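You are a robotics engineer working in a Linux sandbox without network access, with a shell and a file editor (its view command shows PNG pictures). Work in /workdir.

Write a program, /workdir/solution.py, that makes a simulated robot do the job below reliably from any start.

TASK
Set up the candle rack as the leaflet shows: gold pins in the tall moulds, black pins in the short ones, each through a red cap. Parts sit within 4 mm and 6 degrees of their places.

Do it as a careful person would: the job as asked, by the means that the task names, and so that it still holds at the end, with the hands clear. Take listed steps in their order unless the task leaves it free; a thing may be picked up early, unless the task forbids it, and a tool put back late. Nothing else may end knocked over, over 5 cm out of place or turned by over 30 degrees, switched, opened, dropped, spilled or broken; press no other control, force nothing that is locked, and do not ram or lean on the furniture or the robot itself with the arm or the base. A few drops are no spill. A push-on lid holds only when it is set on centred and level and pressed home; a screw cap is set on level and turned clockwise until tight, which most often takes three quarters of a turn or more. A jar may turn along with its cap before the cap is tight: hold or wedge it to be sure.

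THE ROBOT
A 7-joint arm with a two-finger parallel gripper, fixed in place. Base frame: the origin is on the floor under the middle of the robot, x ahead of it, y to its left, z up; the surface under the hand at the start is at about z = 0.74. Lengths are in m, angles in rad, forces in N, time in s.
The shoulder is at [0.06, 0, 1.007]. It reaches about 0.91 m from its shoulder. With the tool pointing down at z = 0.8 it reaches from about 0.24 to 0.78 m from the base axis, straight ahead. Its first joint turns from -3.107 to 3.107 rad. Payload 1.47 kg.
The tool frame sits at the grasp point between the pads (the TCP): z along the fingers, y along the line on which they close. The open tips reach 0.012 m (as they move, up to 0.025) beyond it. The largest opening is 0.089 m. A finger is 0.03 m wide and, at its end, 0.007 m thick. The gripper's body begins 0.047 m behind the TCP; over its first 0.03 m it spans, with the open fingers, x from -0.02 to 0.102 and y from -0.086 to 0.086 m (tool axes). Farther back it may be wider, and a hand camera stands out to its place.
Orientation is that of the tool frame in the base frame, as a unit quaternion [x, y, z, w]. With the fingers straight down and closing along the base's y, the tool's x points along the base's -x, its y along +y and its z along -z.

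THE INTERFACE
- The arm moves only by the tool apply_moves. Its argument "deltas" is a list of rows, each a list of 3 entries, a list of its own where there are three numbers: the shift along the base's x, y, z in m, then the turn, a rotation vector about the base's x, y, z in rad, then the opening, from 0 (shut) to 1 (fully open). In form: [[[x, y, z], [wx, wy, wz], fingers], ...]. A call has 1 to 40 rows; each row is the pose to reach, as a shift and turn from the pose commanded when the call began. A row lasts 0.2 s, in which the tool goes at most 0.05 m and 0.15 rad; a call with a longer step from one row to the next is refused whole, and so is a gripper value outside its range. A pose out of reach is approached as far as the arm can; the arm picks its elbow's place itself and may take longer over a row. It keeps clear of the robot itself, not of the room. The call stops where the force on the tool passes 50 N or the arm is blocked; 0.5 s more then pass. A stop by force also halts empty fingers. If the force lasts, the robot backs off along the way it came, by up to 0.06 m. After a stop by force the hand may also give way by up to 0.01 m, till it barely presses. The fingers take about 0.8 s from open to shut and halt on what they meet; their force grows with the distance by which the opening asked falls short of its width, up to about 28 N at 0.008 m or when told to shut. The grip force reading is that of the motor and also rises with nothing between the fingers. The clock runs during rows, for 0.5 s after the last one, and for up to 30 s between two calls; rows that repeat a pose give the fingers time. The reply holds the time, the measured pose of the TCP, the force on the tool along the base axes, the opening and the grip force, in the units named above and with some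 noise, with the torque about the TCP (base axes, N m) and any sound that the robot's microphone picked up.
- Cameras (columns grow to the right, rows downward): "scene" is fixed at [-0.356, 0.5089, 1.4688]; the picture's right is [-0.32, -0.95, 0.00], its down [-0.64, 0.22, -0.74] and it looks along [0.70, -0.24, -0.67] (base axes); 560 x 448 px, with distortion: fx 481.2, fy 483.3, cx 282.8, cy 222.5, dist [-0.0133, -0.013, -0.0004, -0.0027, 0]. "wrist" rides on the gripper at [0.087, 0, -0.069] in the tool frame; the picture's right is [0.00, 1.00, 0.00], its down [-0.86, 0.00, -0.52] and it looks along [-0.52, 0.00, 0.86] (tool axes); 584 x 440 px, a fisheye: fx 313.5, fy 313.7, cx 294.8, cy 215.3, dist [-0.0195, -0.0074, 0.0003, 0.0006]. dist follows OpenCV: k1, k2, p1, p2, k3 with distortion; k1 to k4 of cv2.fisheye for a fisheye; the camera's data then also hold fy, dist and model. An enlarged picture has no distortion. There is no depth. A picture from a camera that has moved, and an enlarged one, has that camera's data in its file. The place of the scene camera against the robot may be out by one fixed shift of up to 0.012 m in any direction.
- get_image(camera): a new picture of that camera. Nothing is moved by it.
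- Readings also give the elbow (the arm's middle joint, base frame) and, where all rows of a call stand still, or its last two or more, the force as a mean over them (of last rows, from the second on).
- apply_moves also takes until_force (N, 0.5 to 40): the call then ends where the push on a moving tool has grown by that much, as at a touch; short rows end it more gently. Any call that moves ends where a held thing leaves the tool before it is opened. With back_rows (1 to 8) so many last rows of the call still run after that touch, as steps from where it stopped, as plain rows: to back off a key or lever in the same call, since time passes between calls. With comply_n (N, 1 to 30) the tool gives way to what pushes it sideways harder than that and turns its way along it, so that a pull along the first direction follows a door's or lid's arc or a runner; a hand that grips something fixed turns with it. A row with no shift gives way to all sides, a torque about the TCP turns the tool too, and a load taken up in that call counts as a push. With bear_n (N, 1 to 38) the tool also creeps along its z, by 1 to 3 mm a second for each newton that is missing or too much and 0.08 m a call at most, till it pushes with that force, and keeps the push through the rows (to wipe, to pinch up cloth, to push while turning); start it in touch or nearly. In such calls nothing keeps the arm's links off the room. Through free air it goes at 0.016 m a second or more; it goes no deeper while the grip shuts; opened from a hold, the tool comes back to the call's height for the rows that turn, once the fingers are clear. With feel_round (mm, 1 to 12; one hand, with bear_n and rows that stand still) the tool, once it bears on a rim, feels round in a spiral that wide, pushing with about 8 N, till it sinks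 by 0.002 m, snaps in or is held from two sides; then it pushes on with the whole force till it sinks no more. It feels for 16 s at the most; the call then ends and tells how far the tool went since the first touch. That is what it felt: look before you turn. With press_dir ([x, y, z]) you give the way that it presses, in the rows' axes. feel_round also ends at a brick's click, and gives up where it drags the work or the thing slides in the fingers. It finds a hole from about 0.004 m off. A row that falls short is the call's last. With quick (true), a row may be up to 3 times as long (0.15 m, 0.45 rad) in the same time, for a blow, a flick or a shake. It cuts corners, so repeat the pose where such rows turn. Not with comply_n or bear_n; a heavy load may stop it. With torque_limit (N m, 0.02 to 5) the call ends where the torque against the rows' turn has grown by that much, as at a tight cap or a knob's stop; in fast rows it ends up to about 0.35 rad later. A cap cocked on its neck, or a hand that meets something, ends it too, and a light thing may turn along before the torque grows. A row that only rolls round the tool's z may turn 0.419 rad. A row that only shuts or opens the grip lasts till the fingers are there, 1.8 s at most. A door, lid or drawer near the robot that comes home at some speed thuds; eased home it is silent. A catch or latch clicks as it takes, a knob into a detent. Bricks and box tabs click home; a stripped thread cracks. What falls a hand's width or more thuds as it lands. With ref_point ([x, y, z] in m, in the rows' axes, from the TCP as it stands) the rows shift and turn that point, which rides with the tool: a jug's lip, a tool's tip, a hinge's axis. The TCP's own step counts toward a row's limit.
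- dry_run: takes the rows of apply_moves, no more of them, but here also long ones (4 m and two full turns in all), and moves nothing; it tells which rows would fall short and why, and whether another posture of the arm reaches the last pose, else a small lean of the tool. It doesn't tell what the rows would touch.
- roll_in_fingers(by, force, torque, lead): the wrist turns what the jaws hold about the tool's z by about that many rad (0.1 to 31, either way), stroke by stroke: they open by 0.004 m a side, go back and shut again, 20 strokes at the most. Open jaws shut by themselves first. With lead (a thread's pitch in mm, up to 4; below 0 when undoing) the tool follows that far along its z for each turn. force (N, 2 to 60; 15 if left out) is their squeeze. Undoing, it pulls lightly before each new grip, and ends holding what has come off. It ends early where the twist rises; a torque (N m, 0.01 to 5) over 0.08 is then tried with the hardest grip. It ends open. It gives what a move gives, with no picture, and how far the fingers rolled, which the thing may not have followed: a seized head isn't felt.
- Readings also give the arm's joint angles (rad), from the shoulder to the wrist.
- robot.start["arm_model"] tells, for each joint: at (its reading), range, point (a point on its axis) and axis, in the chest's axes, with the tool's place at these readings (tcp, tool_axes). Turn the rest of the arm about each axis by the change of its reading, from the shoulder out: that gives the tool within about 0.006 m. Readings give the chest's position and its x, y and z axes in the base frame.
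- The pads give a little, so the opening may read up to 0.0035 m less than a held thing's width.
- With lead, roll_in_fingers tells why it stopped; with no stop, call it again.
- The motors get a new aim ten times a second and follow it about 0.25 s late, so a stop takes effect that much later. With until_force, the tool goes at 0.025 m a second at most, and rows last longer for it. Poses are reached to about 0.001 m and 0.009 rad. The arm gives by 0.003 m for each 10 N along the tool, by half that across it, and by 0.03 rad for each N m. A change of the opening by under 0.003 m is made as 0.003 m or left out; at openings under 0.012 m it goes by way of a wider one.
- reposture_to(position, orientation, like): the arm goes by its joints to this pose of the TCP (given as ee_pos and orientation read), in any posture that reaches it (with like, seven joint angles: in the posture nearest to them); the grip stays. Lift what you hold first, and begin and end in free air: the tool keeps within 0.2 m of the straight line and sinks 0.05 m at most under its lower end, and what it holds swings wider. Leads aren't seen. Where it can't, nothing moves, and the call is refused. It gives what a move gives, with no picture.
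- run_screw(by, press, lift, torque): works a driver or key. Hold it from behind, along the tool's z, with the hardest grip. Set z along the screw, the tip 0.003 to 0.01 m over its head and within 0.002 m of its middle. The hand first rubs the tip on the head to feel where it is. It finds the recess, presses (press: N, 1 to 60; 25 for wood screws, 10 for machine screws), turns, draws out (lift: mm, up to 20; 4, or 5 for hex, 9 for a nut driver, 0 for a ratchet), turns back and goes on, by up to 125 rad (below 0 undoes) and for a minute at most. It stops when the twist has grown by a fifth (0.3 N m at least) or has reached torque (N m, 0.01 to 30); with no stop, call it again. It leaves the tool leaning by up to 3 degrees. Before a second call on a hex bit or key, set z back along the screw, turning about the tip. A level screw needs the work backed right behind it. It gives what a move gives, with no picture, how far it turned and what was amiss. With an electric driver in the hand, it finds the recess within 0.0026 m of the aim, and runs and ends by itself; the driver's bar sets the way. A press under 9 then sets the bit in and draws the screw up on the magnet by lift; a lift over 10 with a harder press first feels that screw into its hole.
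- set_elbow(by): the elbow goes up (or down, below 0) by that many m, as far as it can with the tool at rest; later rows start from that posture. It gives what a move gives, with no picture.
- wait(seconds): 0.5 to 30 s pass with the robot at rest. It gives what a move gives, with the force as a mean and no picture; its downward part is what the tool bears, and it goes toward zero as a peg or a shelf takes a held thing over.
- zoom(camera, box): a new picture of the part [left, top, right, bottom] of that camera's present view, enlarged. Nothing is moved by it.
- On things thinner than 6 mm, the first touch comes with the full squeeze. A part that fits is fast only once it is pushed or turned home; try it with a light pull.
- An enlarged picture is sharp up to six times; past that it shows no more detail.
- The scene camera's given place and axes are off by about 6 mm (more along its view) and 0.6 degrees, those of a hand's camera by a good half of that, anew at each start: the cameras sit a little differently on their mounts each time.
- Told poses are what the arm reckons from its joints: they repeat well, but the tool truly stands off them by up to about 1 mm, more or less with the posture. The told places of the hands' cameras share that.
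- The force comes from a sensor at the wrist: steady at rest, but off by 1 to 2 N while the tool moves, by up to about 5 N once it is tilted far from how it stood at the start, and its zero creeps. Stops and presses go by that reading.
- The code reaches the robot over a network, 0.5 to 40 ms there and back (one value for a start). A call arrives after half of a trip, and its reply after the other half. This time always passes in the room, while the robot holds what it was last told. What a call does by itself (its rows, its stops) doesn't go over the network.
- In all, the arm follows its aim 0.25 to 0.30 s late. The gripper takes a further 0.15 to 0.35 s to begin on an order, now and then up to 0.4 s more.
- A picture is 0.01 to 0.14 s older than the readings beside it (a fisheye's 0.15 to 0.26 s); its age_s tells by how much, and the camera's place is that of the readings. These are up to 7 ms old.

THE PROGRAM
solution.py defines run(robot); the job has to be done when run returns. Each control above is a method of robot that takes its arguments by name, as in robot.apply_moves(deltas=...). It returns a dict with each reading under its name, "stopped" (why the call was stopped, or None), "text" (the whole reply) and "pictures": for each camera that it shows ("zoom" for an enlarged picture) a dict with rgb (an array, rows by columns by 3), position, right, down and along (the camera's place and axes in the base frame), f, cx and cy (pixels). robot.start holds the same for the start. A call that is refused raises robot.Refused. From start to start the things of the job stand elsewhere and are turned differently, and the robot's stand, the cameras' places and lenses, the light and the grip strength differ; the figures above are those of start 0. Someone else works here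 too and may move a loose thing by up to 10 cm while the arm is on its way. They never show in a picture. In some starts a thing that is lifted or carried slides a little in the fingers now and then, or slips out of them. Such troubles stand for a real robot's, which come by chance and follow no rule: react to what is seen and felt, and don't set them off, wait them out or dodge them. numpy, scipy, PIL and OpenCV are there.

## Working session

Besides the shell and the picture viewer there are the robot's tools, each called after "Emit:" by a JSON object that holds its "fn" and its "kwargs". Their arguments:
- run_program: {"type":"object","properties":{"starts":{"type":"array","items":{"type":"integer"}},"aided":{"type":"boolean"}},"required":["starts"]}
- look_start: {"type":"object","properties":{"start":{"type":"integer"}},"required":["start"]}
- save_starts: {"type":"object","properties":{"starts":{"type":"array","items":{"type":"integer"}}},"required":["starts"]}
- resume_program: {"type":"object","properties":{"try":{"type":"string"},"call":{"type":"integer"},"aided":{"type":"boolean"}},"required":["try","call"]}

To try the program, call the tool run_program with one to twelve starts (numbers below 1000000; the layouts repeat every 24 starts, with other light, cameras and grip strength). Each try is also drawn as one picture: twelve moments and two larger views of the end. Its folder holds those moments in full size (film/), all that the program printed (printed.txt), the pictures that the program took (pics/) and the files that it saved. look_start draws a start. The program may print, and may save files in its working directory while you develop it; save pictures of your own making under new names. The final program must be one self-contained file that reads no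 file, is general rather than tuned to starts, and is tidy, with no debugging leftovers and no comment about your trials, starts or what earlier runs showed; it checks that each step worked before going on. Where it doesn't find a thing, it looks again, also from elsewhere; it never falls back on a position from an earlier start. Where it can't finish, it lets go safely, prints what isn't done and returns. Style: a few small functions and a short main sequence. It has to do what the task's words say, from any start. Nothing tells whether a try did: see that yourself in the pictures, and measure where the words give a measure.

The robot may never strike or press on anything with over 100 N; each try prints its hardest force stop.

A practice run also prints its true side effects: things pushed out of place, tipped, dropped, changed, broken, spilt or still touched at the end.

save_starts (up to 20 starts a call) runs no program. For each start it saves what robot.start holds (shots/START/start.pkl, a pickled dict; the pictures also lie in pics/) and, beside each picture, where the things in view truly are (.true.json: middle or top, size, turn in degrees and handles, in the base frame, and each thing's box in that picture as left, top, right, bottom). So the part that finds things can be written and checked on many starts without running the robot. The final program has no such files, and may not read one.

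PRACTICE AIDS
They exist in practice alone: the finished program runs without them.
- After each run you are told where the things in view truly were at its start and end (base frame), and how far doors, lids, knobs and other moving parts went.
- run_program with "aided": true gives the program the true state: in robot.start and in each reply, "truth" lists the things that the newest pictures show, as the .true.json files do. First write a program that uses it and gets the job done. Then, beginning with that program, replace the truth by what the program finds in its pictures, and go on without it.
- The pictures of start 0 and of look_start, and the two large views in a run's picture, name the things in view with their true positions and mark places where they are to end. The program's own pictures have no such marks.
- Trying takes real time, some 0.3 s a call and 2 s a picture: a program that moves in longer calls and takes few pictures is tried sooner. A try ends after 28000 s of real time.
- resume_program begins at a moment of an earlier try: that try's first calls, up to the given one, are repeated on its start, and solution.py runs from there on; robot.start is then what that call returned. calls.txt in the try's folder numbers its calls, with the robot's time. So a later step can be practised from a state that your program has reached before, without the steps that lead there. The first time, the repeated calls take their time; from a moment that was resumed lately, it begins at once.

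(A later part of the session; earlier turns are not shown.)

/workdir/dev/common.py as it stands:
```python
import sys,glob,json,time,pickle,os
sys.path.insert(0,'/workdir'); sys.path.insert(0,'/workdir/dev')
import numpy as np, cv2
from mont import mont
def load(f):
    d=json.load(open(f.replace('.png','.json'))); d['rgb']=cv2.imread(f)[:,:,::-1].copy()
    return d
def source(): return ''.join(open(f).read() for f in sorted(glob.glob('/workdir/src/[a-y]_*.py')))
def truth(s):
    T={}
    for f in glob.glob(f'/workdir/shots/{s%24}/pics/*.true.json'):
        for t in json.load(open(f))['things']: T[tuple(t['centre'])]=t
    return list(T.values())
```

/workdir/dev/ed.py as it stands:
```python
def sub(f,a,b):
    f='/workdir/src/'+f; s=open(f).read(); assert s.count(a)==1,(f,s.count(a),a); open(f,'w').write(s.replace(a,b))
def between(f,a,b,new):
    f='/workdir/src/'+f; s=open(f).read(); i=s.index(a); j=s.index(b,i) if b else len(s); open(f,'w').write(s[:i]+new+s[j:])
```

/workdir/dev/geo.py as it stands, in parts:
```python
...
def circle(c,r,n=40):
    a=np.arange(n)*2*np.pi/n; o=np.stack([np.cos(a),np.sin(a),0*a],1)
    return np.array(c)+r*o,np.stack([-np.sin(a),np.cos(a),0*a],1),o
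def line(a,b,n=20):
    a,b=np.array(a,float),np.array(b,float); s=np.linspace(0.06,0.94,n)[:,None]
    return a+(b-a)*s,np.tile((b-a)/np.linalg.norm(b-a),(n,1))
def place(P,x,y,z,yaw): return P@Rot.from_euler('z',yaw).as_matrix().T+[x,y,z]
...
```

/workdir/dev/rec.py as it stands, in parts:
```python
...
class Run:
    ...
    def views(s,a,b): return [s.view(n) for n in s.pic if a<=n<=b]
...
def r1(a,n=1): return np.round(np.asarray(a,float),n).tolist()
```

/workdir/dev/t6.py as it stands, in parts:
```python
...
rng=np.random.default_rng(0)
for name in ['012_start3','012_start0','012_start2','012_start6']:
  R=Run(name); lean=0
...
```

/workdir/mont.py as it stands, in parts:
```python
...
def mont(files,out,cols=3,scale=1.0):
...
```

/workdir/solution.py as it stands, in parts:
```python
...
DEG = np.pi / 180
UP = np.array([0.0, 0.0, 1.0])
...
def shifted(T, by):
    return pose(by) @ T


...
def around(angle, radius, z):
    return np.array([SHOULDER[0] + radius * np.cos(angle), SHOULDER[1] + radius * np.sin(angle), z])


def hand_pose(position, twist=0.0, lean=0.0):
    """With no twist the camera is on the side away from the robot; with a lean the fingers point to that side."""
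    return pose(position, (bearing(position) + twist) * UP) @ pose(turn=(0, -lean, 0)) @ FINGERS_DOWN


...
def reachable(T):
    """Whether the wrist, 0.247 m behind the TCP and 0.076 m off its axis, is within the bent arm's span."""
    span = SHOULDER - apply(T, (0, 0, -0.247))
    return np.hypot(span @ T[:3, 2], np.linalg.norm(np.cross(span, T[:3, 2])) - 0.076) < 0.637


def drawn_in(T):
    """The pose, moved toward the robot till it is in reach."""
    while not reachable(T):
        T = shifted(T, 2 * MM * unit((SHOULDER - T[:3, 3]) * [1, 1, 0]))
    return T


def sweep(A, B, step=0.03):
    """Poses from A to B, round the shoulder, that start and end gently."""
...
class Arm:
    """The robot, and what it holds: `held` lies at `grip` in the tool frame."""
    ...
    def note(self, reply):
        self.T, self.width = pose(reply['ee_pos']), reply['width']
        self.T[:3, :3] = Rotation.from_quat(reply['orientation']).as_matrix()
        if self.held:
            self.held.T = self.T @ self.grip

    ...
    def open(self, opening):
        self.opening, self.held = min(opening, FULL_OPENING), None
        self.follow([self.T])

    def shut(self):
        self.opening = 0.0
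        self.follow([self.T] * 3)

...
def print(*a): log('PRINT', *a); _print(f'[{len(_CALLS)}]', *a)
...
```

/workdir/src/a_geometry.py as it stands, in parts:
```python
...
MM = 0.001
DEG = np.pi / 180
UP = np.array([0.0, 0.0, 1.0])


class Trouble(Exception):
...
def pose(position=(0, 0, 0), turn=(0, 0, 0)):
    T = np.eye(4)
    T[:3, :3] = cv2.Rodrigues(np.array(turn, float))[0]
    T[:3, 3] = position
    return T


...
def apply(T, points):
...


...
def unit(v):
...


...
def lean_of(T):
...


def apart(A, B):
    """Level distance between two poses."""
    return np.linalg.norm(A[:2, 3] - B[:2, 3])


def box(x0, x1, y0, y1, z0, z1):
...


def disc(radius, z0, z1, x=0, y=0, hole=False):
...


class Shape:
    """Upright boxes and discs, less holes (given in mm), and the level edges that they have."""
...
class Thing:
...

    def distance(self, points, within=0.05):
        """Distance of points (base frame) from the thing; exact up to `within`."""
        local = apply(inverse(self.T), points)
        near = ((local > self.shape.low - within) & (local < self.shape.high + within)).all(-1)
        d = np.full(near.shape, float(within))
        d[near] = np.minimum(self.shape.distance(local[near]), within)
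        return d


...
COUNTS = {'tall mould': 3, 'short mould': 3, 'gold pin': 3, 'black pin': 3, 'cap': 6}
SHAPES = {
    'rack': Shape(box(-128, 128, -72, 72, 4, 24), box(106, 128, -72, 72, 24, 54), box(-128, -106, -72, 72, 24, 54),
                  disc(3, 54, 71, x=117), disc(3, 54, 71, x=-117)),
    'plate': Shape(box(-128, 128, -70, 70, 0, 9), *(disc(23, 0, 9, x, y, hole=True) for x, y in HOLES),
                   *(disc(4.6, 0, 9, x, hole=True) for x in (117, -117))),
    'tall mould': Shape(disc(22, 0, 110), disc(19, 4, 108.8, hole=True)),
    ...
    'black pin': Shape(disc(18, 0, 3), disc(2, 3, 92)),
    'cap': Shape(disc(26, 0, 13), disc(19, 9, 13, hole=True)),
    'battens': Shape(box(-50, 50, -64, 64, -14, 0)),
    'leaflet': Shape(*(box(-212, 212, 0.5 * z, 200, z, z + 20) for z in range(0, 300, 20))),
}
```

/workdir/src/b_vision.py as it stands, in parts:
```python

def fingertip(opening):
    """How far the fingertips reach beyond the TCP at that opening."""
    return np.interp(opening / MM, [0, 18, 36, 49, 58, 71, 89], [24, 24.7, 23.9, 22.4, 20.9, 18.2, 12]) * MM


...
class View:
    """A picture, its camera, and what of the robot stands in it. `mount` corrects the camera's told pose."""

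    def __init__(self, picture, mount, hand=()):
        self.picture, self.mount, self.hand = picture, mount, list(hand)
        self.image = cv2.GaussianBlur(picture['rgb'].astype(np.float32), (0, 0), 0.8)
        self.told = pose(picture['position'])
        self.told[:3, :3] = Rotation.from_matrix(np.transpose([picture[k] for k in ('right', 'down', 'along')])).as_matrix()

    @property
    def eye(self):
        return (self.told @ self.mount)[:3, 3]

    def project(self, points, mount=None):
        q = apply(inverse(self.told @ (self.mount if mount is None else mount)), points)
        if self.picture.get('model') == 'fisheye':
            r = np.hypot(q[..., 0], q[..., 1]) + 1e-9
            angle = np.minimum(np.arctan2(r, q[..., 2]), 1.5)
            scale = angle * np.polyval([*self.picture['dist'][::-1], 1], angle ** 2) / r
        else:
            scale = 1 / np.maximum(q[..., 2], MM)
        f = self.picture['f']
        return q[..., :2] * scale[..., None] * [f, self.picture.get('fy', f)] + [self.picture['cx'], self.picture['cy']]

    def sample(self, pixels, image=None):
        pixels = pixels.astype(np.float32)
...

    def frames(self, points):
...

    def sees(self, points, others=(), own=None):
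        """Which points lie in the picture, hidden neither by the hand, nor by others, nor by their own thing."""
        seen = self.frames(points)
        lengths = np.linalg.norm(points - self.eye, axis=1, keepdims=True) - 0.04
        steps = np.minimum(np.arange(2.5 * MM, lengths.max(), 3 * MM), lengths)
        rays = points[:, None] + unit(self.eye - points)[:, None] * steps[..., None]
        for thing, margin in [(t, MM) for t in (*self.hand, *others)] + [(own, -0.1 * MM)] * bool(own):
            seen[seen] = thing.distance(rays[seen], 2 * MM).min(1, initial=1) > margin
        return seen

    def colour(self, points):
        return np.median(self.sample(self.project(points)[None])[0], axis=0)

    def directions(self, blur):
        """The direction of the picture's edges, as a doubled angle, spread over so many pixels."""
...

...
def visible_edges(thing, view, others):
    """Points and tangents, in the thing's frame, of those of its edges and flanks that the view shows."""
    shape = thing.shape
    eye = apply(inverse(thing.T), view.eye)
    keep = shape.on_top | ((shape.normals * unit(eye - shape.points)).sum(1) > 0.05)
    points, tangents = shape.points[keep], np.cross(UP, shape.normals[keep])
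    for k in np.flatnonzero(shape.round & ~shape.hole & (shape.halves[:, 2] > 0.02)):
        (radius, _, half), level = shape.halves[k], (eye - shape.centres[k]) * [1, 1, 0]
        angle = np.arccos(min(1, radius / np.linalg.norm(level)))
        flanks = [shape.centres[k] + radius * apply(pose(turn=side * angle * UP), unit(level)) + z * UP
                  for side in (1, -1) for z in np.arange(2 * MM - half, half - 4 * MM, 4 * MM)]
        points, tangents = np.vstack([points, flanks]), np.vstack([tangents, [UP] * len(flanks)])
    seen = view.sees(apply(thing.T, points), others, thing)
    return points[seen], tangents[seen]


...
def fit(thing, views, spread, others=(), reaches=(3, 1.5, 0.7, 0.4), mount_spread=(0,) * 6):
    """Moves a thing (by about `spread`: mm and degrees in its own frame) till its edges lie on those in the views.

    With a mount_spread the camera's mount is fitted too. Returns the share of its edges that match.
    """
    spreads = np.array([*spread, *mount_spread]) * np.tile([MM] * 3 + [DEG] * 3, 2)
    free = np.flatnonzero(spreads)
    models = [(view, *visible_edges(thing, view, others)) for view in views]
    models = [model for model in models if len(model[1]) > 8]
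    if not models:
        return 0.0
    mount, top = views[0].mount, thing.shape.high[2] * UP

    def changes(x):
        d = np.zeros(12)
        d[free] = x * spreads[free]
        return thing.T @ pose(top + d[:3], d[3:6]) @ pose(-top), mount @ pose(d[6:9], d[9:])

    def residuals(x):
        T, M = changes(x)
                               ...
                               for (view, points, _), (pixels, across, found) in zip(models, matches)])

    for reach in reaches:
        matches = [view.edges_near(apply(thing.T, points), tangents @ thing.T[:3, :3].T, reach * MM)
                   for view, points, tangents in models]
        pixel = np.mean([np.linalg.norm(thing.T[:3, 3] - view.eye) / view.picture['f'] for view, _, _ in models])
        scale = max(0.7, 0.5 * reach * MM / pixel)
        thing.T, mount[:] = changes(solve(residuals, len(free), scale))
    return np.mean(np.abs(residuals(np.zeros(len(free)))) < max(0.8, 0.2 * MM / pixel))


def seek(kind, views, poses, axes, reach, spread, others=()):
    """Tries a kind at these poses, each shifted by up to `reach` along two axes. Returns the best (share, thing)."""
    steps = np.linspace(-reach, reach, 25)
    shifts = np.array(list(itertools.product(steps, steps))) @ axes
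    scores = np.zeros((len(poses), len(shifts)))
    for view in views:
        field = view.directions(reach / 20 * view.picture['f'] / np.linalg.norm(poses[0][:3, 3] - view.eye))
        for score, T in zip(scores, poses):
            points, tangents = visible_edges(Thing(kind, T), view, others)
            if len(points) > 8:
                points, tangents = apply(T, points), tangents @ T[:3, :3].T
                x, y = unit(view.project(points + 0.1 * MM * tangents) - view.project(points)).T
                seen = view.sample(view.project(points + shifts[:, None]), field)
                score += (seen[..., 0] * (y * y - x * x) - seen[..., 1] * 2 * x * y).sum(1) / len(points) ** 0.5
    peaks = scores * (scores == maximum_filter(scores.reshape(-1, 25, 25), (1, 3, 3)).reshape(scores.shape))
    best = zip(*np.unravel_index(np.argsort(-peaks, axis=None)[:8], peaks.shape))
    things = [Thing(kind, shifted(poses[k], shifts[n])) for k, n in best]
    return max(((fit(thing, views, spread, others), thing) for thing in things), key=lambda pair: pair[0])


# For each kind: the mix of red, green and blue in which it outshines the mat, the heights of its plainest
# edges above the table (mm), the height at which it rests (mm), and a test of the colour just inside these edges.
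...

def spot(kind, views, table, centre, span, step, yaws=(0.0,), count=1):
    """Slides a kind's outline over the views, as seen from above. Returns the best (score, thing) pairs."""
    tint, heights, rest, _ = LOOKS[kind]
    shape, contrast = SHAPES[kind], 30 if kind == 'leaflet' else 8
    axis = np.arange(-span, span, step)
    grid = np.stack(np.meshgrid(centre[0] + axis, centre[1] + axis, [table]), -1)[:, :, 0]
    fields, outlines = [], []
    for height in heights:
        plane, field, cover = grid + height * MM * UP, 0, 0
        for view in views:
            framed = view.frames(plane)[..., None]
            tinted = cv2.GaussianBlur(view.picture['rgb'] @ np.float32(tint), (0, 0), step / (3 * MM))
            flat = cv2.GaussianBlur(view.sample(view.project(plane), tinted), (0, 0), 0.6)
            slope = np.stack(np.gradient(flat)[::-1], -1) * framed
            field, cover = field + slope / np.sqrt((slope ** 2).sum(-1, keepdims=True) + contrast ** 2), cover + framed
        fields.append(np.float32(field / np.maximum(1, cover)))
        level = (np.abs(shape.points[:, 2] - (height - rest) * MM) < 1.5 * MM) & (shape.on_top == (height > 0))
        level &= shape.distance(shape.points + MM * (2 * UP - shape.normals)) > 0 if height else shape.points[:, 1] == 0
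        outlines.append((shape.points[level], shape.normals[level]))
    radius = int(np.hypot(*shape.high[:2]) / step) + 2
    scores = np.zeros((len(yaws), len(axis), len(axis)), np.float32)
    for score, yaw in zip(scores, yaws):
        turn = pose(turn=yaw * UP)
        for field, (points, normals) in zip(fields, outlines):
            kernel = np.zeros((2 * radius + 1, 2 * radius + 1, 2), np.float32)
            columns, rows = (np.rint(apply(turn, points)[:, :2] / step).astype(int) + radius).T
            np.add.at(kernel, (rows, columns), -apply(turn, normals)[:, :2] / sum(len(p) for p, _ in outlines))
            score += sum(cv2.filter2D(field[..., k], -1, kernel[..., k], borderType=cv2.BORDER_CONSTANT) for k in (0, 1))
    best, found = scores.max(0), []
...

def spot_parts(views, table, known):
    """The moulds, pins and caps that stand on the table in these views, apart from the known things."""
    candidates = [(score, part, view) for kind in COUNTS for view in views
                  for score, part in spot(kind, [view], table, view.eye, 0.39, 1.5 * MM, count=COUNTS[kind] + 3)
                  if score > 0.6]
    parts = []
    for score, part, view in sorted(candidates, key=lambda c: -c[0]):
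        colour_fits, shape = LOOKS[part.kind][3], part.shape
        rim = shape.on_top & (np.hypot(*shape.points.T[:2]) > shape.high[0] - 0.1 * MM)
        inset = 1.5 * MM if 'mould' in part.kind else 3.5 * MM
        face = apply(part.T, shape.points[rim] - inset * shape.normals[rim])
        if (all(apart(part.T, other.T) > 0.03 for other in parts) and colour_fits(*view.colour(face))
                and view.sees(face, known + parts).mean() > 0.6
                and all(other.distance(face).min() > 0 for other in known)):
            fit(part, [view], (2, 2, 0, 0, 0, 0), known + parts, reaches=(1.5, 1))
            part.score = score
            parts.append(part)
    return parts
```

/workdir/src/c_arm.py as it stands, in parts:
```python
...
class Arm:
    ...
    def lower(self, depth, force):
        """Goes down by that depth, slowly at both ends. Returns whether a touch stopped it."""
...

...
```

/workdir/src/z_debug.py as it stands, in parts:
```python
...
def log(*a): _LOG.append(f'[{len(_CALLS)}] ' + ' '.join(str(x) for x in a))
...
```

```bash
cd /workdir; python3 - <<'E'
import pickle,numpy as np
st,calls=pickle.load(open('runs/013_start1/calls.pkl','rb'))
m=st['arm_model']; print(m if not isinstance(m,dict) else {k:v for k,v in m.items()})
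print([k for k in calls[50][2]])
E
cat > dev/probe_reach.py <<'E'
import pickle
def run(robot):
    arm = Arm(robot); out=[]
    start = hand_pose(around(0, 0.45, 0.74 + 0.36))
    arm.note(robot.reposture_to(position=start[:3, 3].tolist(), orientation=Rotation.from_matrix(start[:3, :3]).as_quat().tolist(), like=[0, -0.4, 0, 2.0, 0, 1.4, 0]))
    arm.shut()
    for r in (0.3,0.38,0.46,0.54,0.62,0.7):
        for tw in (0,45,90,135):
            for lean in (-45,-30,-15,30,45,60):
                G=hand_pose(around(0,r,0.74+0.04),tw*DEG,lean*DEG)
                if not reachable(G): continue
                over=shifted(G,0.22*UP); P=sweep(arm.T,over,0.06)[1::2]+[drawn_in(over)]+sweep(over,G,0.06)
                rows=[[(T[:3, 3] - arm.T[:3, 3]).tolist(), cv2.Rodrigues(T[:3, :3] @ arm.T[:3, :3].T)[0][:, 0].tolist(),0] for T in P[-40:]]
                try: rep=robot.dry_run(deltas=rows)
                except robot.Refused as e: rep={'text':'REF '+str(e)}
                out.append((r,tw,lean,len(rows),rep))
    pickle.dump(out,open('out.pkl','wb'))
E
cat src/[a-c]_*.py dev/probe_reach.py > solution.py
```

```text
{'at': [1.55125, -0.79971, -1.10863, 2.13611, -0.70127, 1.46782, -2.45236], 'range': [[-3.05433, 3.05433], [-2.02458, 2.05949], [-3.05433, 3.05433], [-0.05236, 3.15905], [-3.05433, 3.05433], [-1.65806, 3.10669], [-3.05433, 3.05433]], 'point': [[0.06, 0.0, 0.0], [0.06, 0.0, 0.0], [0.0559, -0.2101, 0.2042], [0.1032, -0.1947, 0.221], [0.4028, -0.0131, 0.2445], [0.4028, -0.0131, 0.2445], [0.4615, 0.0352, 0.1474]], 'axis': [[0.0, 0.0, 1.0], [-0.9998, 0.0195, 0.0], [-0.014, -0.717, 0.6969], [-0.4336, 0.6324, 0.6419], [0.7683, 0.6317, -0.1034], [-0.6351, 0.7724, 0.0002], [-0.0006, -0.0002, -1.0]], 'slides': [False, False, False, False, False, False, False], 'tcp': [0.4614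, 0.0352, -0.0024], 'tool_axes': [[-1.0, 0.0011, 0.0006], [0.0011, 1.0, -0.0002], [-0.0006, -0.0002, -1.0]]}
['stopped', 'text', 't', 'ee_pos', 'orientation', 'force', 'mean force', 'wrist_torque', 'width', 'finger_force', 'joint angles', 'elbow', "joints allow a turn about the tool's z of", 'chest position', 'chest axes', 'pictures']
```

Emit:
{"fn": "run_program", "kwargs": {"starts": [7]}}

```text
start 7: the program ran to its end; ended at 7 s after 125 calls; force stops 0; side effects: none; picture: runs/014_start7/film.png
truly, at the start (base frame, m): candle rack middle [0.581, 0.012, 0.775], turned 88.0 degrees; hole plate middle [0.381, -0.04, 0.758], turned -90.0 degrees; tall candle mould middle [0.497, 0.187, 0.795], turned -74.0 degrees; long wick pin middle [0.588, -0.447, 0.805], turned -19.0 degrees; centring cap middle [0.402, 0.237, 0.746], turned -122.0 degrees; tall candle mould middle [0.401, 0.146, 0.795], turned -167.0 degrees; long wick pin middle [0.411, -0.227, 0.805], turned -37.0 degrees; centring cap middle [0.541, 0.266, 0.746], turned 101.0 degrees; tall candle mould middle [0.613, 0.199, 0.795], turned -13.0 degrees; long wick pin middle [0.701, -0.155, 0.805], turned -28.0 degrees; centring cap middle [0.414, 0.34, 0.746], turned 175.0 degrees; short candle mould middle [0.608, 0.347, 0.776], turned 33.0 degrees; short wick pin middle [0.405, -0.526, 0.786], turned -133.0 degrees; centring cap middle [0.304, -0.236, 0.746], turned 129.0 degrees; short candle mould middle [0.515, 0.376, 0.776], turned 33.0 degrees; short wick pin middle [0.4, -0.308, 0.786], turned 55.0 degrees
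truly, at the end (base frame, m): candle rack middle [0.581, 0.012, 0.775], turned 88.0 degrees; hole plate middle [0.381, -0.04, 0.758], turned -90.0 degrees; tall candle mould middle [0.497, 0.187, 0.795], turned -74.0 degrees; long wick pin middle [0.588, -0.447, 0.805], turned -19.0 degrees; centring cap middle [0.402, 0.237, 0.746], turned -122.0 degrees; tall candle mould middle [0.401, 0.146, 0.795], turned -167.0 degrees; long wick pin middle [0.411, -0.227, 0.805], turned -37.0 degrees; centring cap middle [0.541, 0.266, 0.746], turned 101.0 degrees; tall candle mould middle [0.613, 0.199, 0.795], turned -13.0 degrees; long wick pin middle [0.701, -0.155, 0.805], turned -28.0 degrees; centring cap middle [0.414, 0.34, 0.746], turned 175.0 degrees; short candle mould middle [0.608, 0.347, 0.776], turned 33.0 degrees; short wick pin middle [0.405, -0.526, 0.786], turned -133.0 degrees; centring cap middle [0.304, -0.236, 0.746], turned 129.0 degrees; short candle mould middle [0.515, 0.376, 0.776], turned 33.0 degrees; short wick pin middle [0.4, -0.308, 0.786], turned 55.0 degrees
```

```bash
cd /workdir; python3 - <<'E'
import pickle,collections
out=pickle.load(open('runs/014_start7/out.pkl','rb'))
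print(out[0][4]); 
for r,tw,lean,n,rep in out:
    t=rep['text']
    if t!=out[40][4]['text'] and 'short' in t.lower() and 'no row' not in t.lower() or 'REF' in t: print(r,tw,lean,n,t[:230].replace('\n',' '))
print(out[40])
E
```

```text
{'stopped': None, 'text': 'every row is in reach', 'every row is in reach': '', 'pictures': {}}
0.3 0 45 12 would fall short: row 8, 9, 10, 11, 12 (row 8: joint 2, 4 at its end (1 is at the shoulder); short by 0.009 m and 0.0 rad; another posture of the arm reaches the last pose)
0.3 0 60 13 would fall short: row 6, 7, 8, 9, 10, 11, 12, 13 (row 6: joint 2, 4 at its end (1 is at the shoulder); short by 0.011 m and 0.052 rad; no clear posture reaches the last pose from here; it does with the tool turned by [0.14, 0.0, 0
0.38 0 60 13 would fall short: row 12, 13 (row 12: joint 5 at its end (1 is at the shoulder); short by 0.009 m and 0.0 rad; another posture of the arm reaches the last pose)
(0.38, 90, 45, 21, {'stopped': None, 'text': 'every row is in reach', 'every row is in reach': '', 'pictures': {}})
```

```bash
cd /workdir/dev; cat > t7.py <<'E'
from rec import *
import re
ims=[]
for name,a,b in [('013_start8',110,128),('013_start5',59,77),('013_start10',55,73)]:
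    R=Run(name); l=[l for l in open(R.dir+'/log.txt') if 'fit pick plate' in l][0]; at=np.array(eval(l.split(' at ')[1]))*MM
    yaw=[t for t in truth(int(name.split('start')[1])) if 'plate' in t['name']][0]
    yaw=[v for k,v in yaw.items() if 'turn' in k or 'yaw' in k][0]*DEG
    ax=np.arange(-90,90,.5)*MM; g=np.stack(np.meshgrid(ax,ax,[0]),-1)[:,:,0]; W=apply(pose(at,yaw*UP),g)
    vs=sorted(R.views(a,b),key=lambda v:np.linalg.norm(v.eye[:2]-at[:2])); vs=[v for v in vs if v.sees(W[::40,::40].reshape(-1,3)).mean()>.8]
    im=vs[0].sample(vs[0].project(W)).astype(np.uint8)[:,:,::-1].copy()
    for k in range(0,360,20): cv2.line(im,(k,0),(k,8),(0,255,255)); cv2.line(im,(0,k),(8,k),(0,255,255))
    for x0,x1,y0,y1 in [(-50,-40,-64,64),(40,50,-64,64),(-64,64,-5,5)]: cv2.rectangle(im,(180+2*x0,180+2*y0),(180+2*x1,180+2*y1),(255,0,255))
    ims.append(im)
mont(ims,'/workdir/m.png',3,1.3)
E
python3 t7.py
```

```text
(no output)
```

View /workdir/m.png

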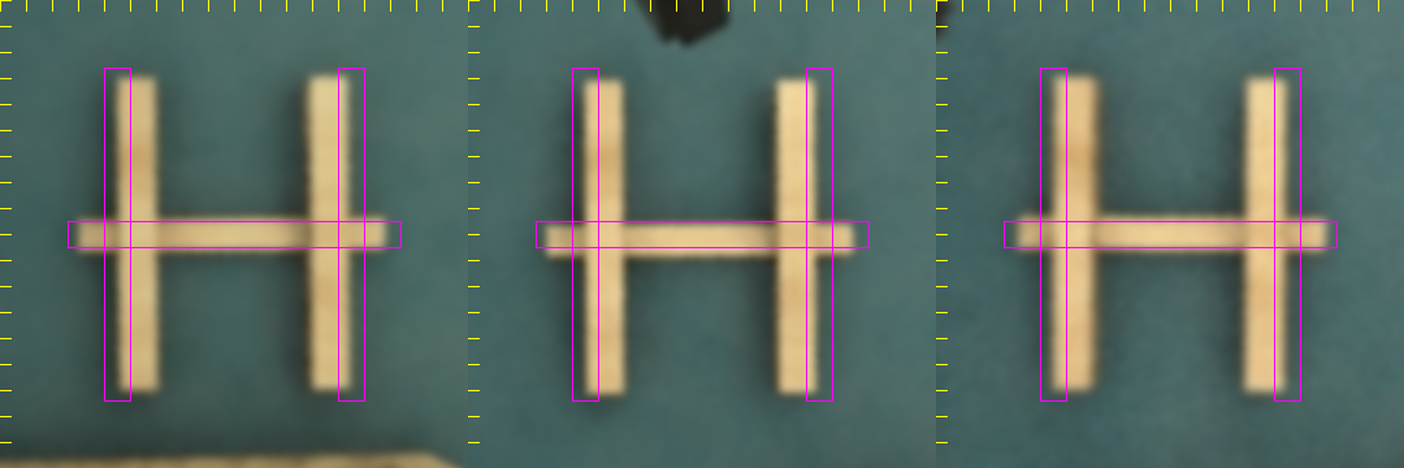

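```bash
cd /workdir; mkdir -p old && cp -r src old/src_013; cd dev; python3 - <<'E'
from ed import *
# ---- geometry
sub('a_geometry.py','''def apart(A, B):''','''def posture_of(T):
    """UPRIGHT, LYING or UPSIDE_DOWN."""
    return round(lean_of(T) / (90 * DEG))


def apart(A, B):''')
sub('a_geometry.py','''UP = np.array([0.0, 0.0, 1.0])
''','''UP = np.array([0.0, 0.0, 1.0])
UPRIGHT, LYING, UPSIDE_DOWN = range(3)
''')
sub('a_geometry.py','''    def distance(self, points, within=0.05):''','''    @property
    def middle(self):
        return apply(self.T, (self.shape.low + self.shape.high) / 2)

    @property
    def top(self):
        return apply(self.T, self.shape.points)[:, 2].max()

    def distance(self, points, within=0.05):''')
sub('a_geometry.py',"""    'cap': Shape(disc(26, 0, 13), disc(19, 9, 13, hole=True)),
    'battens': Shape(box(-50, 50, -64, 64, -14, 0)),
""","""    'cap': Shape(disc(26, 0, 13), disc(19, 9, 13, hole=True), disc(23, 0, 7, hole=True)),
    'trestle': Shape(box(-44, -30, -60, 60, -14, 0), box(30, 44, -60, 60, -14, 0), box(-59, 59, -6, 6, -14, 0)),
""")
sub('a_geometry.py','''def fingertip(''' if False else """    'leaflet': Shape(*(box(-212, 212, 0.5 * z, 200, z, z + 20) for z in range(0, 300, 20))),
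}
""","""    'leaflet': Shape(*(box(-212, 212, 0.5 * z, 200, z, z + 20) for z in range(0, 300, 20))),
    'patch': Shape(disc(90, 0, 40)),
}


def resting(kind, place, heading, posture):
    \"\"\"The pose of a part that rests with its middle over that place. A lying one points its top along the heading.\"\"\"
    shape = SHAPES[kind]
    droop = np.arctan2(shape.high[0] - 2 * MM, shape.high[2]) if 'pin' in kind and posture == LYING else 0
    T = pose(place, heading * UP) @ pose(turn=(0, posture * 90 * DEG + droop, 0)) @ pose(-shape.high[2] / 2 * UP)
    return shifted(T, (place[2] - apply(T, shape.points)[:, 2].min()) * UP)
""")
# ---- vision
between('b_vision.py','    def sees(self','    def colour(self','''    def sees(self, points, others=(), own=None, margin=MM):
        """Which points lie in the picture, hidden neither by the hand, nor by others, nor by their own thing."""
        seen, ways = self.frames(points), unit(self.eye - points)
        lengths = np.linalg.norm(points - self.eye, axis=1, keepdims=True) - 0.04
        steps = np.minimum(np.arange(2.5 * MM, lengths.max(initial=0.01), 2 * MM + margin), lengths)[..., None]
        for thing, gap in [(t, margin) for t in (*self.hand, *others)] + [(own, -0.1 * MM)] * bool(own):
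            size = np.linalg.norm(thing.shape.high - thing.shape.low) / 2 + gap
            near = seen & (np.linalg.norm(np.cross(thing.middle - points, ways), axis=1) < size)
            seen[near] = thing.distance(points[near, None] + ways[near, None] * steps[near], 2 * margin).min(1) > gap
        return seen

''')
sub('b_vision.py','''    keep = shape.on_top | ((shape.normals * unit(eye - shape.points)).sum(1) > 0.05)
''','''    ways = unit(eye - shape.points)
    keep = (shape.on_top == (ways[:, 2] > 0)) | ((shape.normals * ways).sum(1) > 0.05)
''')
sub('b_vision.py','Returns the share of its edges that match.','Returns which of its edge points match.')
sub('b_vision.py','''        return 0.0
    mount, top''','''        return np.array([False])
    mount, top''')
sub('b_vision.py','''    return np.mean(np.abs(residuals(np.zeros(len(free)))) < max(0.8, 0.2 * MM / pixel))
''','''    return np.abs(residuals(np.zeros(len(free)))) < max(0.8, 0.2 * MM / pixel)


def likeliest(things, views, spread, others=(), **options):
    """Fits each of the things and returns the one that explains the views best, after the share of it that matches."""
    matches, thing = max(((fit(thing, views, spread, others, **options), thing) for thing in things),
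                         key=lambda pair: (pair[0] - 0.4).sum())
    return matches.mean(), thing
''')
between('b_vision.py','def seek(','# For each kind: the mix','''def seek(kind, views, poses, axes, reach, others=()):
    """Tries a kind at these poses, each shifted by up to `reach` along two axes. Returns the most promising things."""
    steps = np.linspace(-reach, reach, 25)
    shifts = np.array(list(itertools.product(steps, steps))) @ axes
    scores = np.zeros((len(poses), len(shifts)))
    for view in views:
        field = view.directions(reach / 20 * view.picture['f'] / np.linalg.norm(poses[0][:3, 3] - view.eye))
        for score, T in zip(scores, poses):
            points, tangents = visible_edges(Thing(kind, T), view, others)
            if len(points) > 8:
                points, tangents = apply(T, points), tangents @ T[:3, :3].T
                x, y = unit(view.project(points + 0.1 * MM * tangents) - view.project(points)).T
                seen = view.sample(view.project(points + shifts[:, None]), field)
                score += (seen[..., 0] * (y * y - x * x) - seen[..., 1] * 2 * x * y).sum(1) / len(points) ** 0.5
    peaks = scores * (scores == maximum_filter(scores.reshape(-1, 25, 25), (1, 3, 3)).reshape(scores.shape))
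    best = zip(*np.unravel_index(np.argsort(-peaks, axis=None)[:8], peaks.shape))
    return [Thing(kind, shifted(poses[k], shifts[n])) for k, n in best]


''')
sub('b_vision.py','''    axis = np.arange(-span, span, step)
    grid = np.stack(np.meshgrid(centre[0] + axis, centre[1] + axis, [table]), -1)[:, :, 0]
    fields''','''    grid = level_grid(centre, table, span, step)
    fields''')
sub('b_vision.py','np.zeros((len(yaws), len(axis), len(axis)), np.float32)','np.zeros((len(yaws), *grid.shape[:2]), np.float32)')
sub('b_vision.py','def spot(kind','''def level_grid(centre, z, span, step):
    axis = np.arange(-span, span, step)
    return np.stack(np.meshgrid(centre[0] + axis, centre[1] + axis, [z]), -1)[:, :, 0]


def spot(kind''')
sub('b_vision.py','def spot_parts(views, table, known):','def spot_parts(views, table, known, least=0.6):')
sub('b_vision.py','if score > 0.6]','if score > least]')
sub('b_vision.py','            part.score = score\n','')
open('/workdir/src/b_vision.py','a').write('''

def tealness(image):
    return (image[..., 1:].min(-1) - image[..., 0]) / (image.sum(-1) + 20)


def off_mat(view):
    """Which pixels do not show the teal mat."""
    teal, light = tealness(view.image), view.image.sum(-1)
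    usual = cv2.medianBlur(np.uint8(light / 3), 15) * 3.0
    return np.uint8((teal < 0.45 * np.median(teal[teal > 0.04])) | (light < 0.7 * usual))


def mat_outline(views, grid):
    """The polygon round all points of the grid that show as mat."""
    shown = sum(view.frames(grid) & (view.sample(view.project(grid), off_mat(view)) == 0) for view in views)
    wide = cv2.morphologyEx(np.uint8(shown > 0), cv2.MORPH_OPEN, np.ones((9, 9)))
    return cv2.convexHull(np.float32(grid[wide > 0][:, :2]))


def depth_in(outline, points):
    return np.array([cv2.pointPolygonTest(outline, (x, y), True) for x, y in points[:, :2]])


def strays(views, grid, outline, known):
    """The places where something that is not known hides the mat, the largest first."""
    hides, shows = np.zeros((2, *grid.shape[:2]), int)
    inside = depth_in(outline, grid.reshape(-1, 3)).reshape(hides.shape) > 0.02
    for view in views:
        framed = inside & view.frames(grid)
        off = framed & (view.sample(view.project(grid), cv2.dilate(off_mat(view), np.ones((9, 9)))) > 0)
        shows += framed & ~off
        hides[off] += view.sees(grid[off], known, margin=0.01)
    count, labels = cv2.connectedComponents(np.uint8((hides > 1) & (hides > shows)))
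    blobs = sorted((grid[labels == k] for k in range(1, count)), key=len, reverse=True)
    return [blob.mean(0) for blob in blobs if len(blob) > 5]
''')
E
cat > t8.py <<'E'
from rec import *
import re
# strays on recorded surveys; known things from the run's own replay
def state(run,last):
    import subprocess
    g={}
    exec(compile(open(f'/workdir/runs/{run}/solution.py').read(),'s','exec'),g)
    R=Run(run); st=R.st
    for c in st['pictures']: st['pictures'][c]['rgb']=cv2.imread(f'{R.dir}/pics/000_{c}.png')[:,:,::-1].copy()
    class End(BaseException): pass
    class Fake:
        Refused=type('Refused',(Exception,),{}); start=st; i=0
        def __getattr__(s,name):
            def call(**kw):
                if s.i>=last: raise End()
                n,k,rep=R.calls[s.i]; s.i+=1; rep=dict(rep); assert n==name
                if rep.get('pictures'):
                    rep['pictures']={c:dict(p,rgb=cv2.imread(R.pic[s.i])[:,:,::-1].copy()) for c,p in rep['pictures'].items()}
                return rep
            return call
    B=[]; init=g['Bench'].__init__
    def ini(s,a): init(s,a); B.append(s)
    g['Bench'].__init__=ini; g['_DRAW'].append(lambda *a:None); g['_print']=lambda *a:None
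    try: g['run'](Fake())
    except End: pass
    b=B[0]; return dict(table=b.table,sector=b.sector,mount=b.arm.mount,things=[(t.kind.replace('battens','trestle'),t.T) for t in b.fixed+b.built+b.loose])
S={}
for run,a,b in [('012_start3',243,260),('013_start5',59,76),('013_start10',55,72),('013_start8',110,127)]:
    S[run]=dict(state(run,b),a=a,b=b); print(run,len(S[run]['things']))
pickle.dump(S,open('states.pkl','wb'))
E
python3 t8.py; for r in 013_start5 013_start10 013_start8; do grep -A3 -m1 -E 'slipped|did not get' ../runs/$r/log.txt | cut -c1-120; done
```

```text
012_start3 21
013_start5 21
013_start10 21
013_start8 22
[58] PRINT the tall mould slipped out of the fingers; looking again
[76]  spot 8 gn97(391,-494) gn97(380,-407) gn97(546,-556) td97(587,194) td96(452,200) sd96(304,45) sd95(438,78) cp94(520
[76] PICK tall mould [452.0, 200.0, 739.0] r 0.44 t None
[79]  spot 1 sd96(438,78) cp92(612,17) cp91(520,30) cp67(294,187) sd66(304,46) sd65(652,106)
[54] PRINT the tall mould slipped out of the fingers; looking again
[72]  spot 8 gn97(699,208) gn97(705,-18) gn97(580,108) sd95(157,470) td94(19,441) td93(180,374) cp92(721,108) cp92(741,-
[72] PICK tall mould [181.0, 374.0, 739.0] r 0.393 t None
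[75]  spot 1 sd97(295,374) sd89(157,471)
[109] PRINT the fingers did not get the short mould; looking again
[127]  spot 8 gn96(738,-2) gn96(753,175) gn96(618,127) cp93(600,21) sd93(304,493) cp92(692,73) cp92(106,482) cp92(576,40
[127] PICK short mould [62.0, 403.0, 739.0] r 0.403 t None
[130]  spot 1 sd97(61,403) cp94(106,483) cp92(127,368)
```

```bash
cd /workdir/dev; cat > t9.py <<'E'
from rec import *
S=pickle.load(open('states.pkl','rb')); ims=[]
for run,s in S.items():
    R=Run(run,s['mount']); views=R.views(s['a'],s['b']); known=[Thing(k,T) for k,T in s['things']]
    t=time.time(); grid=level_grid(around(np.mean(s['sector']),0.45,0),s['table']+0.008,0.7,4*MM); out=mat_outline(views,grid); t1=time.time()
    P=strays(views,grid,out,known); t2=time.time(); print(run,len(views),r1(np.array(P)[:,:2]/MM,0) if P else None,r1([t1-t,t2-t1]))
    for p in P[:1]:
        vs=[v for v in views if v.sees(p[None],known)[0]]; vs=sorted(vs,key=lambda v:np.linalg.norm(v.eye-p))[:4]
        for kind in COUNTS:
            t=time.time()
            poses=[resting(kind,[*p[:2],s['table']],h*DEG,LYING) for h in range(0,360,10)]+[resting(kind,[*p[:2],s['table']],0,k) for k in (0,2)]
            c=seek(kind,vs,poses,np.eye(3)[:2],0.06,known); t1=time.time()
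            q,f=likeliest(c,vs,(1,5,5,5,2,0),known,reaches=(7,5,3,1.5,1))
            m=fit(f,vs,(1,1,1,1,1,0),known,reaches=(1,))
            print('  ',kind,'%.2f'%q,round((m-.4).sum()),r1(f.middle/MM,0),r1(f.T[:3,2],2),r1([t1-t,time.time()-t1]))
    v=views[2]; im=v.picture['rgb'][:,:,::-1].copy(); im[off_mat(v)>0]//=3; ims.append(im)
mont(ims,'/workdir/m.png',4,.7)
E
python3 t9.py
```

```text
012_start3 8 [[666.0, -116.0], [490.0, -308.0], [940.0, 408.0], [377.0, 500.0], [361.0, -369.0], [272.0, -358.0], [295.0, 429.0], [397.0, -571.0], [380.0, -20.0], [488.0, 158.0], [483.0, -126.0], [576.0, -348.0], [599.0, 671.0], [286.0, 669.0], [278.0, -244.0], [397.0, 89.0], [471.0, 240.0], [402.0, 671.0], [496.0, 671.0], [350.0, 36.0], [656.0, -573.0], [704.0, -573.0], [392.0, -113.0], [712.0, 667.0], [230.0, -573.0], [266.0, -573.0], [334.0, 671.0], [316.0, -409.0], [298.0, -573.0], [238.0, 671.0]] [0.4, 16.1]
   tall mould 0.00 0 [606.0, -176.0, 761.0] [1.0, 0.0, 0.0] [0.0, 0.0]
   short mould 0.00 0 [606.0, -176.0, 761.0] [1.0, 0.0, 0.0] [0.0, 0.0]
   gold pin 0.00 0 [606.0, -176.0, 749.0] [0.99, 0.0, -0.12] [0.0, 0.0]
   black pin 0.00 0 [606.0, -176.0, 749.0] [0.99, 0.0, -0.17] [0.0, 0.0]
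   cap 0.00 0 [606.0, -176.0, 765.0] [1.0, 0.0, 0.0] [0.0, 0.0]
013_start5 8 [[723.0, -82.0], [373.0, 24.0], [544.0, -534.0], [445.0, -647.0], [453.0, -545.0], [605.0, -92.0], [815.0, 108.0], [395.0, -484.0], [474.0, -199.0], [390.0, -398.0], [598.0, -9.0], [378.0, -591.0], [581.0, -625.0], [307.0, -379.0], [515.0, -357.0], [621.0, -406.0], [387.0, -233.0], [355.0, -201.0], [446.0, -726.0], [375.0, -154.0], [592.0, 46.0], [320.0, -417.0], [457.0, -325.0], [301.0, -225.0], [513.0, -6.0], [491.0, 8.0]] [0.4, 14.2]
   tall mould 0.42 2 [786.0, -37.0, 762.0] [-0.97, 0.26, -0.01] [3.9, 0.9]
   short mould 0.49 20 [773.0, -95.0, 761.0] [-1.0, -0.02, -0.02] [3.4, 0.8]
   gold pin 0.39 2 [744.0, -61.0, 749.0] [-0.33, 0.94, -0.11] [3.0, 0.7]
   black pin 0.52 7 [783.0, -32.0, 750.0] [0.64, 0.75, -0.18] [2.7, 0.6]
   cap 0.49 51 [738.0, -22.0, 764.0] [0.99, -0.11, -0.01] [4.0, 0.9]
013_start10 8 [[206.0, 327.0], [683.0, 334.0], [70.0, 737.0], [611.0, 577.0], [857.0, -229.0], [457.0, 272.0], [698.0, -12.0], [697.0, 114.0], [577.0, 111.0], [820.0, 92.0], [216.0, 577.0], [724.0, -111.0], [689.0, 203.0], [420.0, 434.0], [621.0, 242.0], [328.0, 447.0], [280.0, 484.0], [658.0, -87.0], [823.0, -5.0], [375.0, 154.0], [420.0, 216.0], [769.0, -173.0], [722.0, -174.0], [406.0, 131.0], [368.0, 267.0], [230.0, 472.0], [754.0, 129.0], [350.0, 180.0], [456.0, 201.0]] [0.4, 14.6]
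   tall mould 0.64 123 [202.0, 329.0, 760.0] [1.0, -0.05, 0.0] [3.8, 0.9]
   short mould 0.61 90 [220.0, 328.0, 761.0] [1.0, -0.04, -0.02] [3.4, 0.8]
   gold pin 0.38 -15 [206.0, 330.0, 752.0] [0.99, -0.06, -0.15] [3.2, 0.7]
   black pin 0.37 -19 [187.0, 331.0, 753.0] [0.97, -0.07, -0.23] [2.8, 0.6]
   cap 0.40 -57 [221.0, 320.0, 765.0] [0.02, 1.0, 0.01] [4.7, 0.9]
013_start8 8 [[715.0, 380.0], [461.0, 197.0], [729.0, 5.0], [187.0, 630.0], [939.0, -140.0], [742.0, 178.0], [675.0, 83.0], [588.0, 38.0], [613.0, 127.0], [132.0, 476.0], [698.0, -72.0], [434.0, 416.0], [416.0, 113.0], [627.0, 978.0], [573.0, -82.0], [60.0, 723.0], [159.0, 356.0], [548.0, 431.0], [363.0, 158.0], [449.0, 190.0], [358.0, 341.0], [574.0, 162.0], [638.0, 226.0], [496.0, 132.0], [442.0, 78.0], [582.0, 446.0]] [0.4, 12.1]
   tall mould 0.56 45 [777.0, 333.0, 758.0] [0.49, -0.87, 0.05] [3.7, 0.8]
   short mould 0.65 17 [781.0, 358.0, 761.0] [-0.53, 0.85, 0.0] [3.4, 0.8]
   gold pin 0.48 11 [774.0, 326.0, 749.0] [0.49, -0.87, -0.1] [3.2, 0.7]
   black pin 0.45 3 [737.0, 374.0, 749.0] [0.38, -0.91, -0.16] [2.7, 0.5]
   cap 0.51 12 [773.0, 340.0, 765.0] [-0.77, -0.64, 0.01] [4.5, 0.8]
```

```bash
cd /workdir/dev; cat > t10.py <<'E'
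from rec import *
S=pickle.load(open('states.pkl','rb')); ims=[]; ims2=[]
for run,s in list(S.items())[:2]:
    R=Run(run,s['mount']); views=R.views(s['a'],s['b']); known=[Thing(k,T) for k,T in s['things']]
    for v in views[1:3]+views[5:6]:
        im=v.picture['rgb'][:,:,::-1].copy(); m=off_mat(v)>0; im[m]=im[m]*[1,.4,1]
        for t in known:
            if t.kind=='leaflet':
                for p in v.project(apply(t.T,t.shape.points[::5])): cv2.circle(im,(int(p[0]),int(p[1])),1,(0,255,255),-1)
        ims.append(im)
mont(ims,'/workdir/m.png',3,.9)
E
python3 t10.py
```

```text
(no output)
```

View /workdir/m.png

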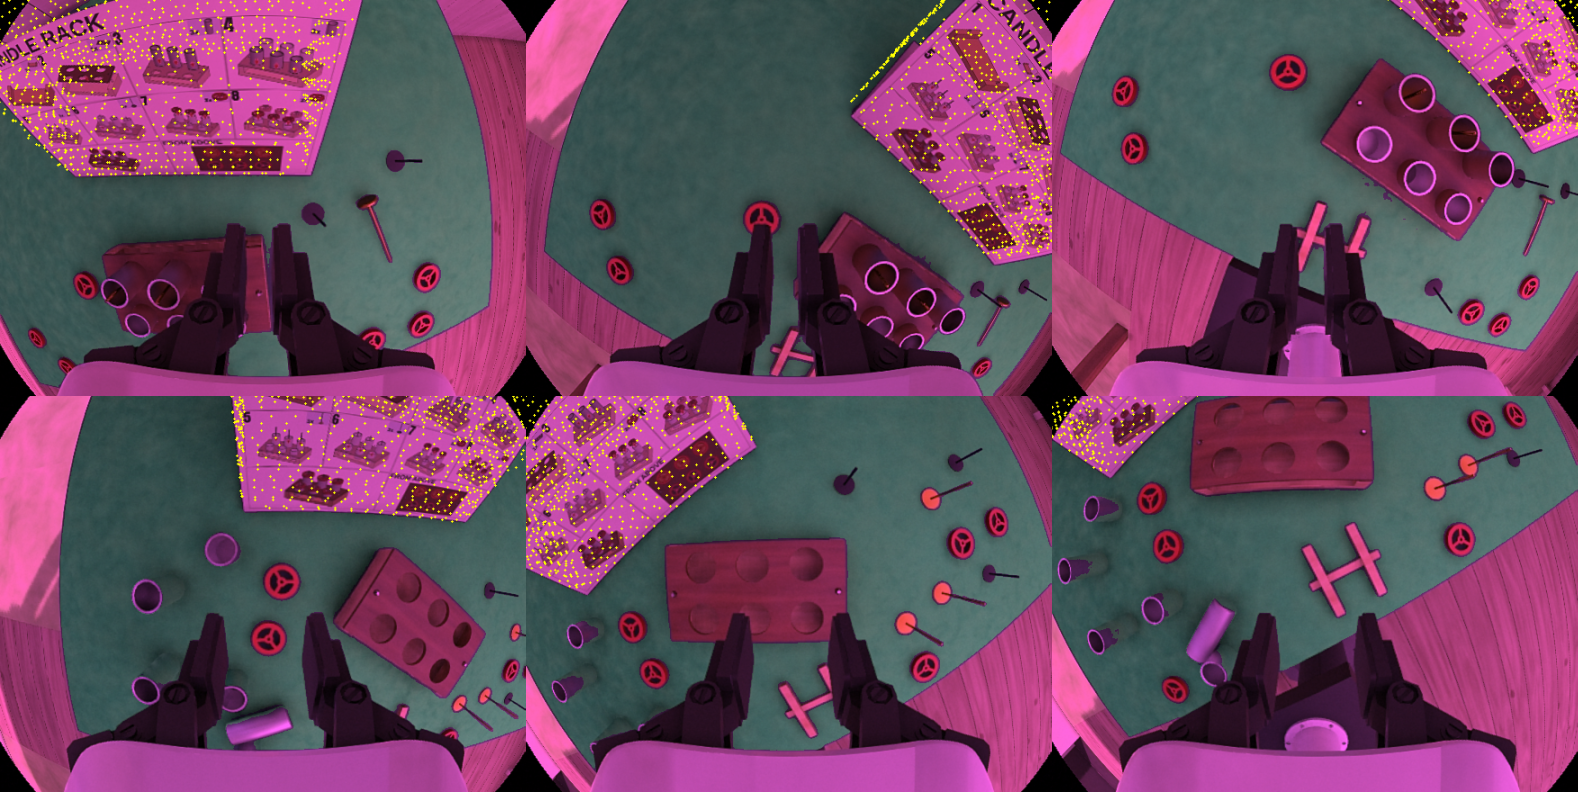

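```bash
cd /workdir/dev; python3 - <<'E'
from ed import *
between('b_vision.py','def strays(',None,'''def strays(views, grid, outline, known):
    """The places where something that is not known hides the mat, the largest first."""
    hides, shows = np.zeros((2, *grid.shape[:2]), int)
    inside = depth_in(outline, grid.reshape(-1, 3)).reshape(hides.shape) > 0.015
    for view in views:
        framed = inside & view.frames(grid) & (np.linalg.norm(grid - view.eye, axis=-1) < 0.6)
        off = framed & (view.sample(view.project(grid), off_mat(view)) > 0)
        unknown = off.copy()
        unknown[off] = view.sees(grid[off], known, margin=0.01)
        unknown = cv2.dilate(np.uint8(unknown), np.ones((5, 5))) > 0
        hides, shows = hides + unknown, shows + (framed & ~off & ~unknown)
    count, labels = cv2.connectedComponents(np.uint8((hides > 1) & (hides > shows)))
    blobs = sorted((grid[labels == k] for k in range(1, count)), key=len, reverse=True)
    return [blob.mean(0) for blob in blobs if len(blob) > 15]
''')
E
sed -i 's/^S=pickle/_src=source().replace("return [blob.mean(0) for blob in blobs if len(blob) > 15]","print([len(b) for b in blobs]); return [blob.mean(0) for blob in blobs if len(blob) > 15]"); exec(_src)\nS=pickle/' t9.py; python3 t9.py
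```

```text
[296, 205, 14, 11, 7, 7]
012_start3 8 [[485.0, -308.0], [654.0, -235.0]] [0.5, 3.8]
   tall mould 0.22 -114 [472.0, -367.0, 763.0] [-0.16, 0.99, -0.03] [4.2, 0.9]
   short mould 0.23 -96 [467.0, -348.0, 763.0] [-0.36, 0.93, -0.04] [3.5, 0.8]
   gold pin 0.85 257 [473.0, -311.0, 749.0] [-0.96, -0.25, -0.12] [3.6, 0.8]
   black pin 0.78 207 [491.0, -307.0, 751.0] [-0.96, -0.25, -0.15] [3.1, 0.6]
   cap 0.40 -7 [466.0, -318.0, 766.0] [-0.23, 0.97, 0.01] [4.4, 0.9]
[321, 25, 14, 9]
013_start5 8 [[369.0, 26.0], [467.0, -541.0]] [0.4, 3.0]
   tall mould 0.60 98 [360.0, 32.0, 759.0] [0.44, -0.9, 0.01] [4.4, 0.9]
   short mould 0.57 70 [307.0, 46.0, 779.0] [-0.0, -0.0, 1.0] [4.0, 0.8]
   gold pin 0.38 -15 [360.0, 29.0, 753.0] [0.42, -0.89, -0.17] [3.4, 0.7]
   black pin 0.36 -29 [350.0, 46.0, 753.0] [0.36, -0.9, -0.23] [3.3, 0.7]
   cap 0.34 -58 [366.0, 10.0, 765.0] [0.85, 0.52, -0.07] [4.7, 1.0]
[501, 25, 18, 12, 5, 4, 3]
013_start10 8 [[202.0, 326.0], [686.0, 201.0], [570.0, 121.0]] [0.4, 3.0]
   tall mould 0.64 119 [202.0, 329.0, 760.0] [1.0, -0.06, 0.0] [3.7, 0.9]
   short mould 0.60 86 [220.0, 328.0, 761.0] [1.0, -0.04, -0.02] [3.3, 0.8]
   gold pin 0.37 -16 [207.0, 330.0, 753.0] [0.98, -0.07, -0.16] [3.3, 0.7]
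   black pin 0.34 -21 [187.0, 331.0, 753.0] [0.97, -0.07, -0.23] [2.7, 0.6]
   cap 0.39 -73 [221.0, 320.0, 765.0] [0.01, 1.0, 0.01] [4.4, 0.9]
[54, 4, 3, 3, 3, 2]
013_start8 8 [[720.0, 10.0]] [0.4, 2.3]
   tall mould 0.30 -44 [717.0, 39.0, 760.0] [0.62, -0.78, 0.01] [3.3, 0.9]
   short mould 0.28 -50 [712.0, 67.0, 761.0] [-0.86, 0.52, -0.01] [3.2, 0.7]
   gold pin 0.93 153 [738.0, -3.0, 806.0] [-0.0, 0.0, 1.0] [3.0, 0.7]
   black pin 0.96 126 [739.0, -3.0, 788.0] [0.0, -0.0, 1.0] [2.7, 0.6]
   cap 0.88 242 [692.0, 73.0, 747.0] [-0.01, 0.0, 1.0] [3.7, 0.8]
```

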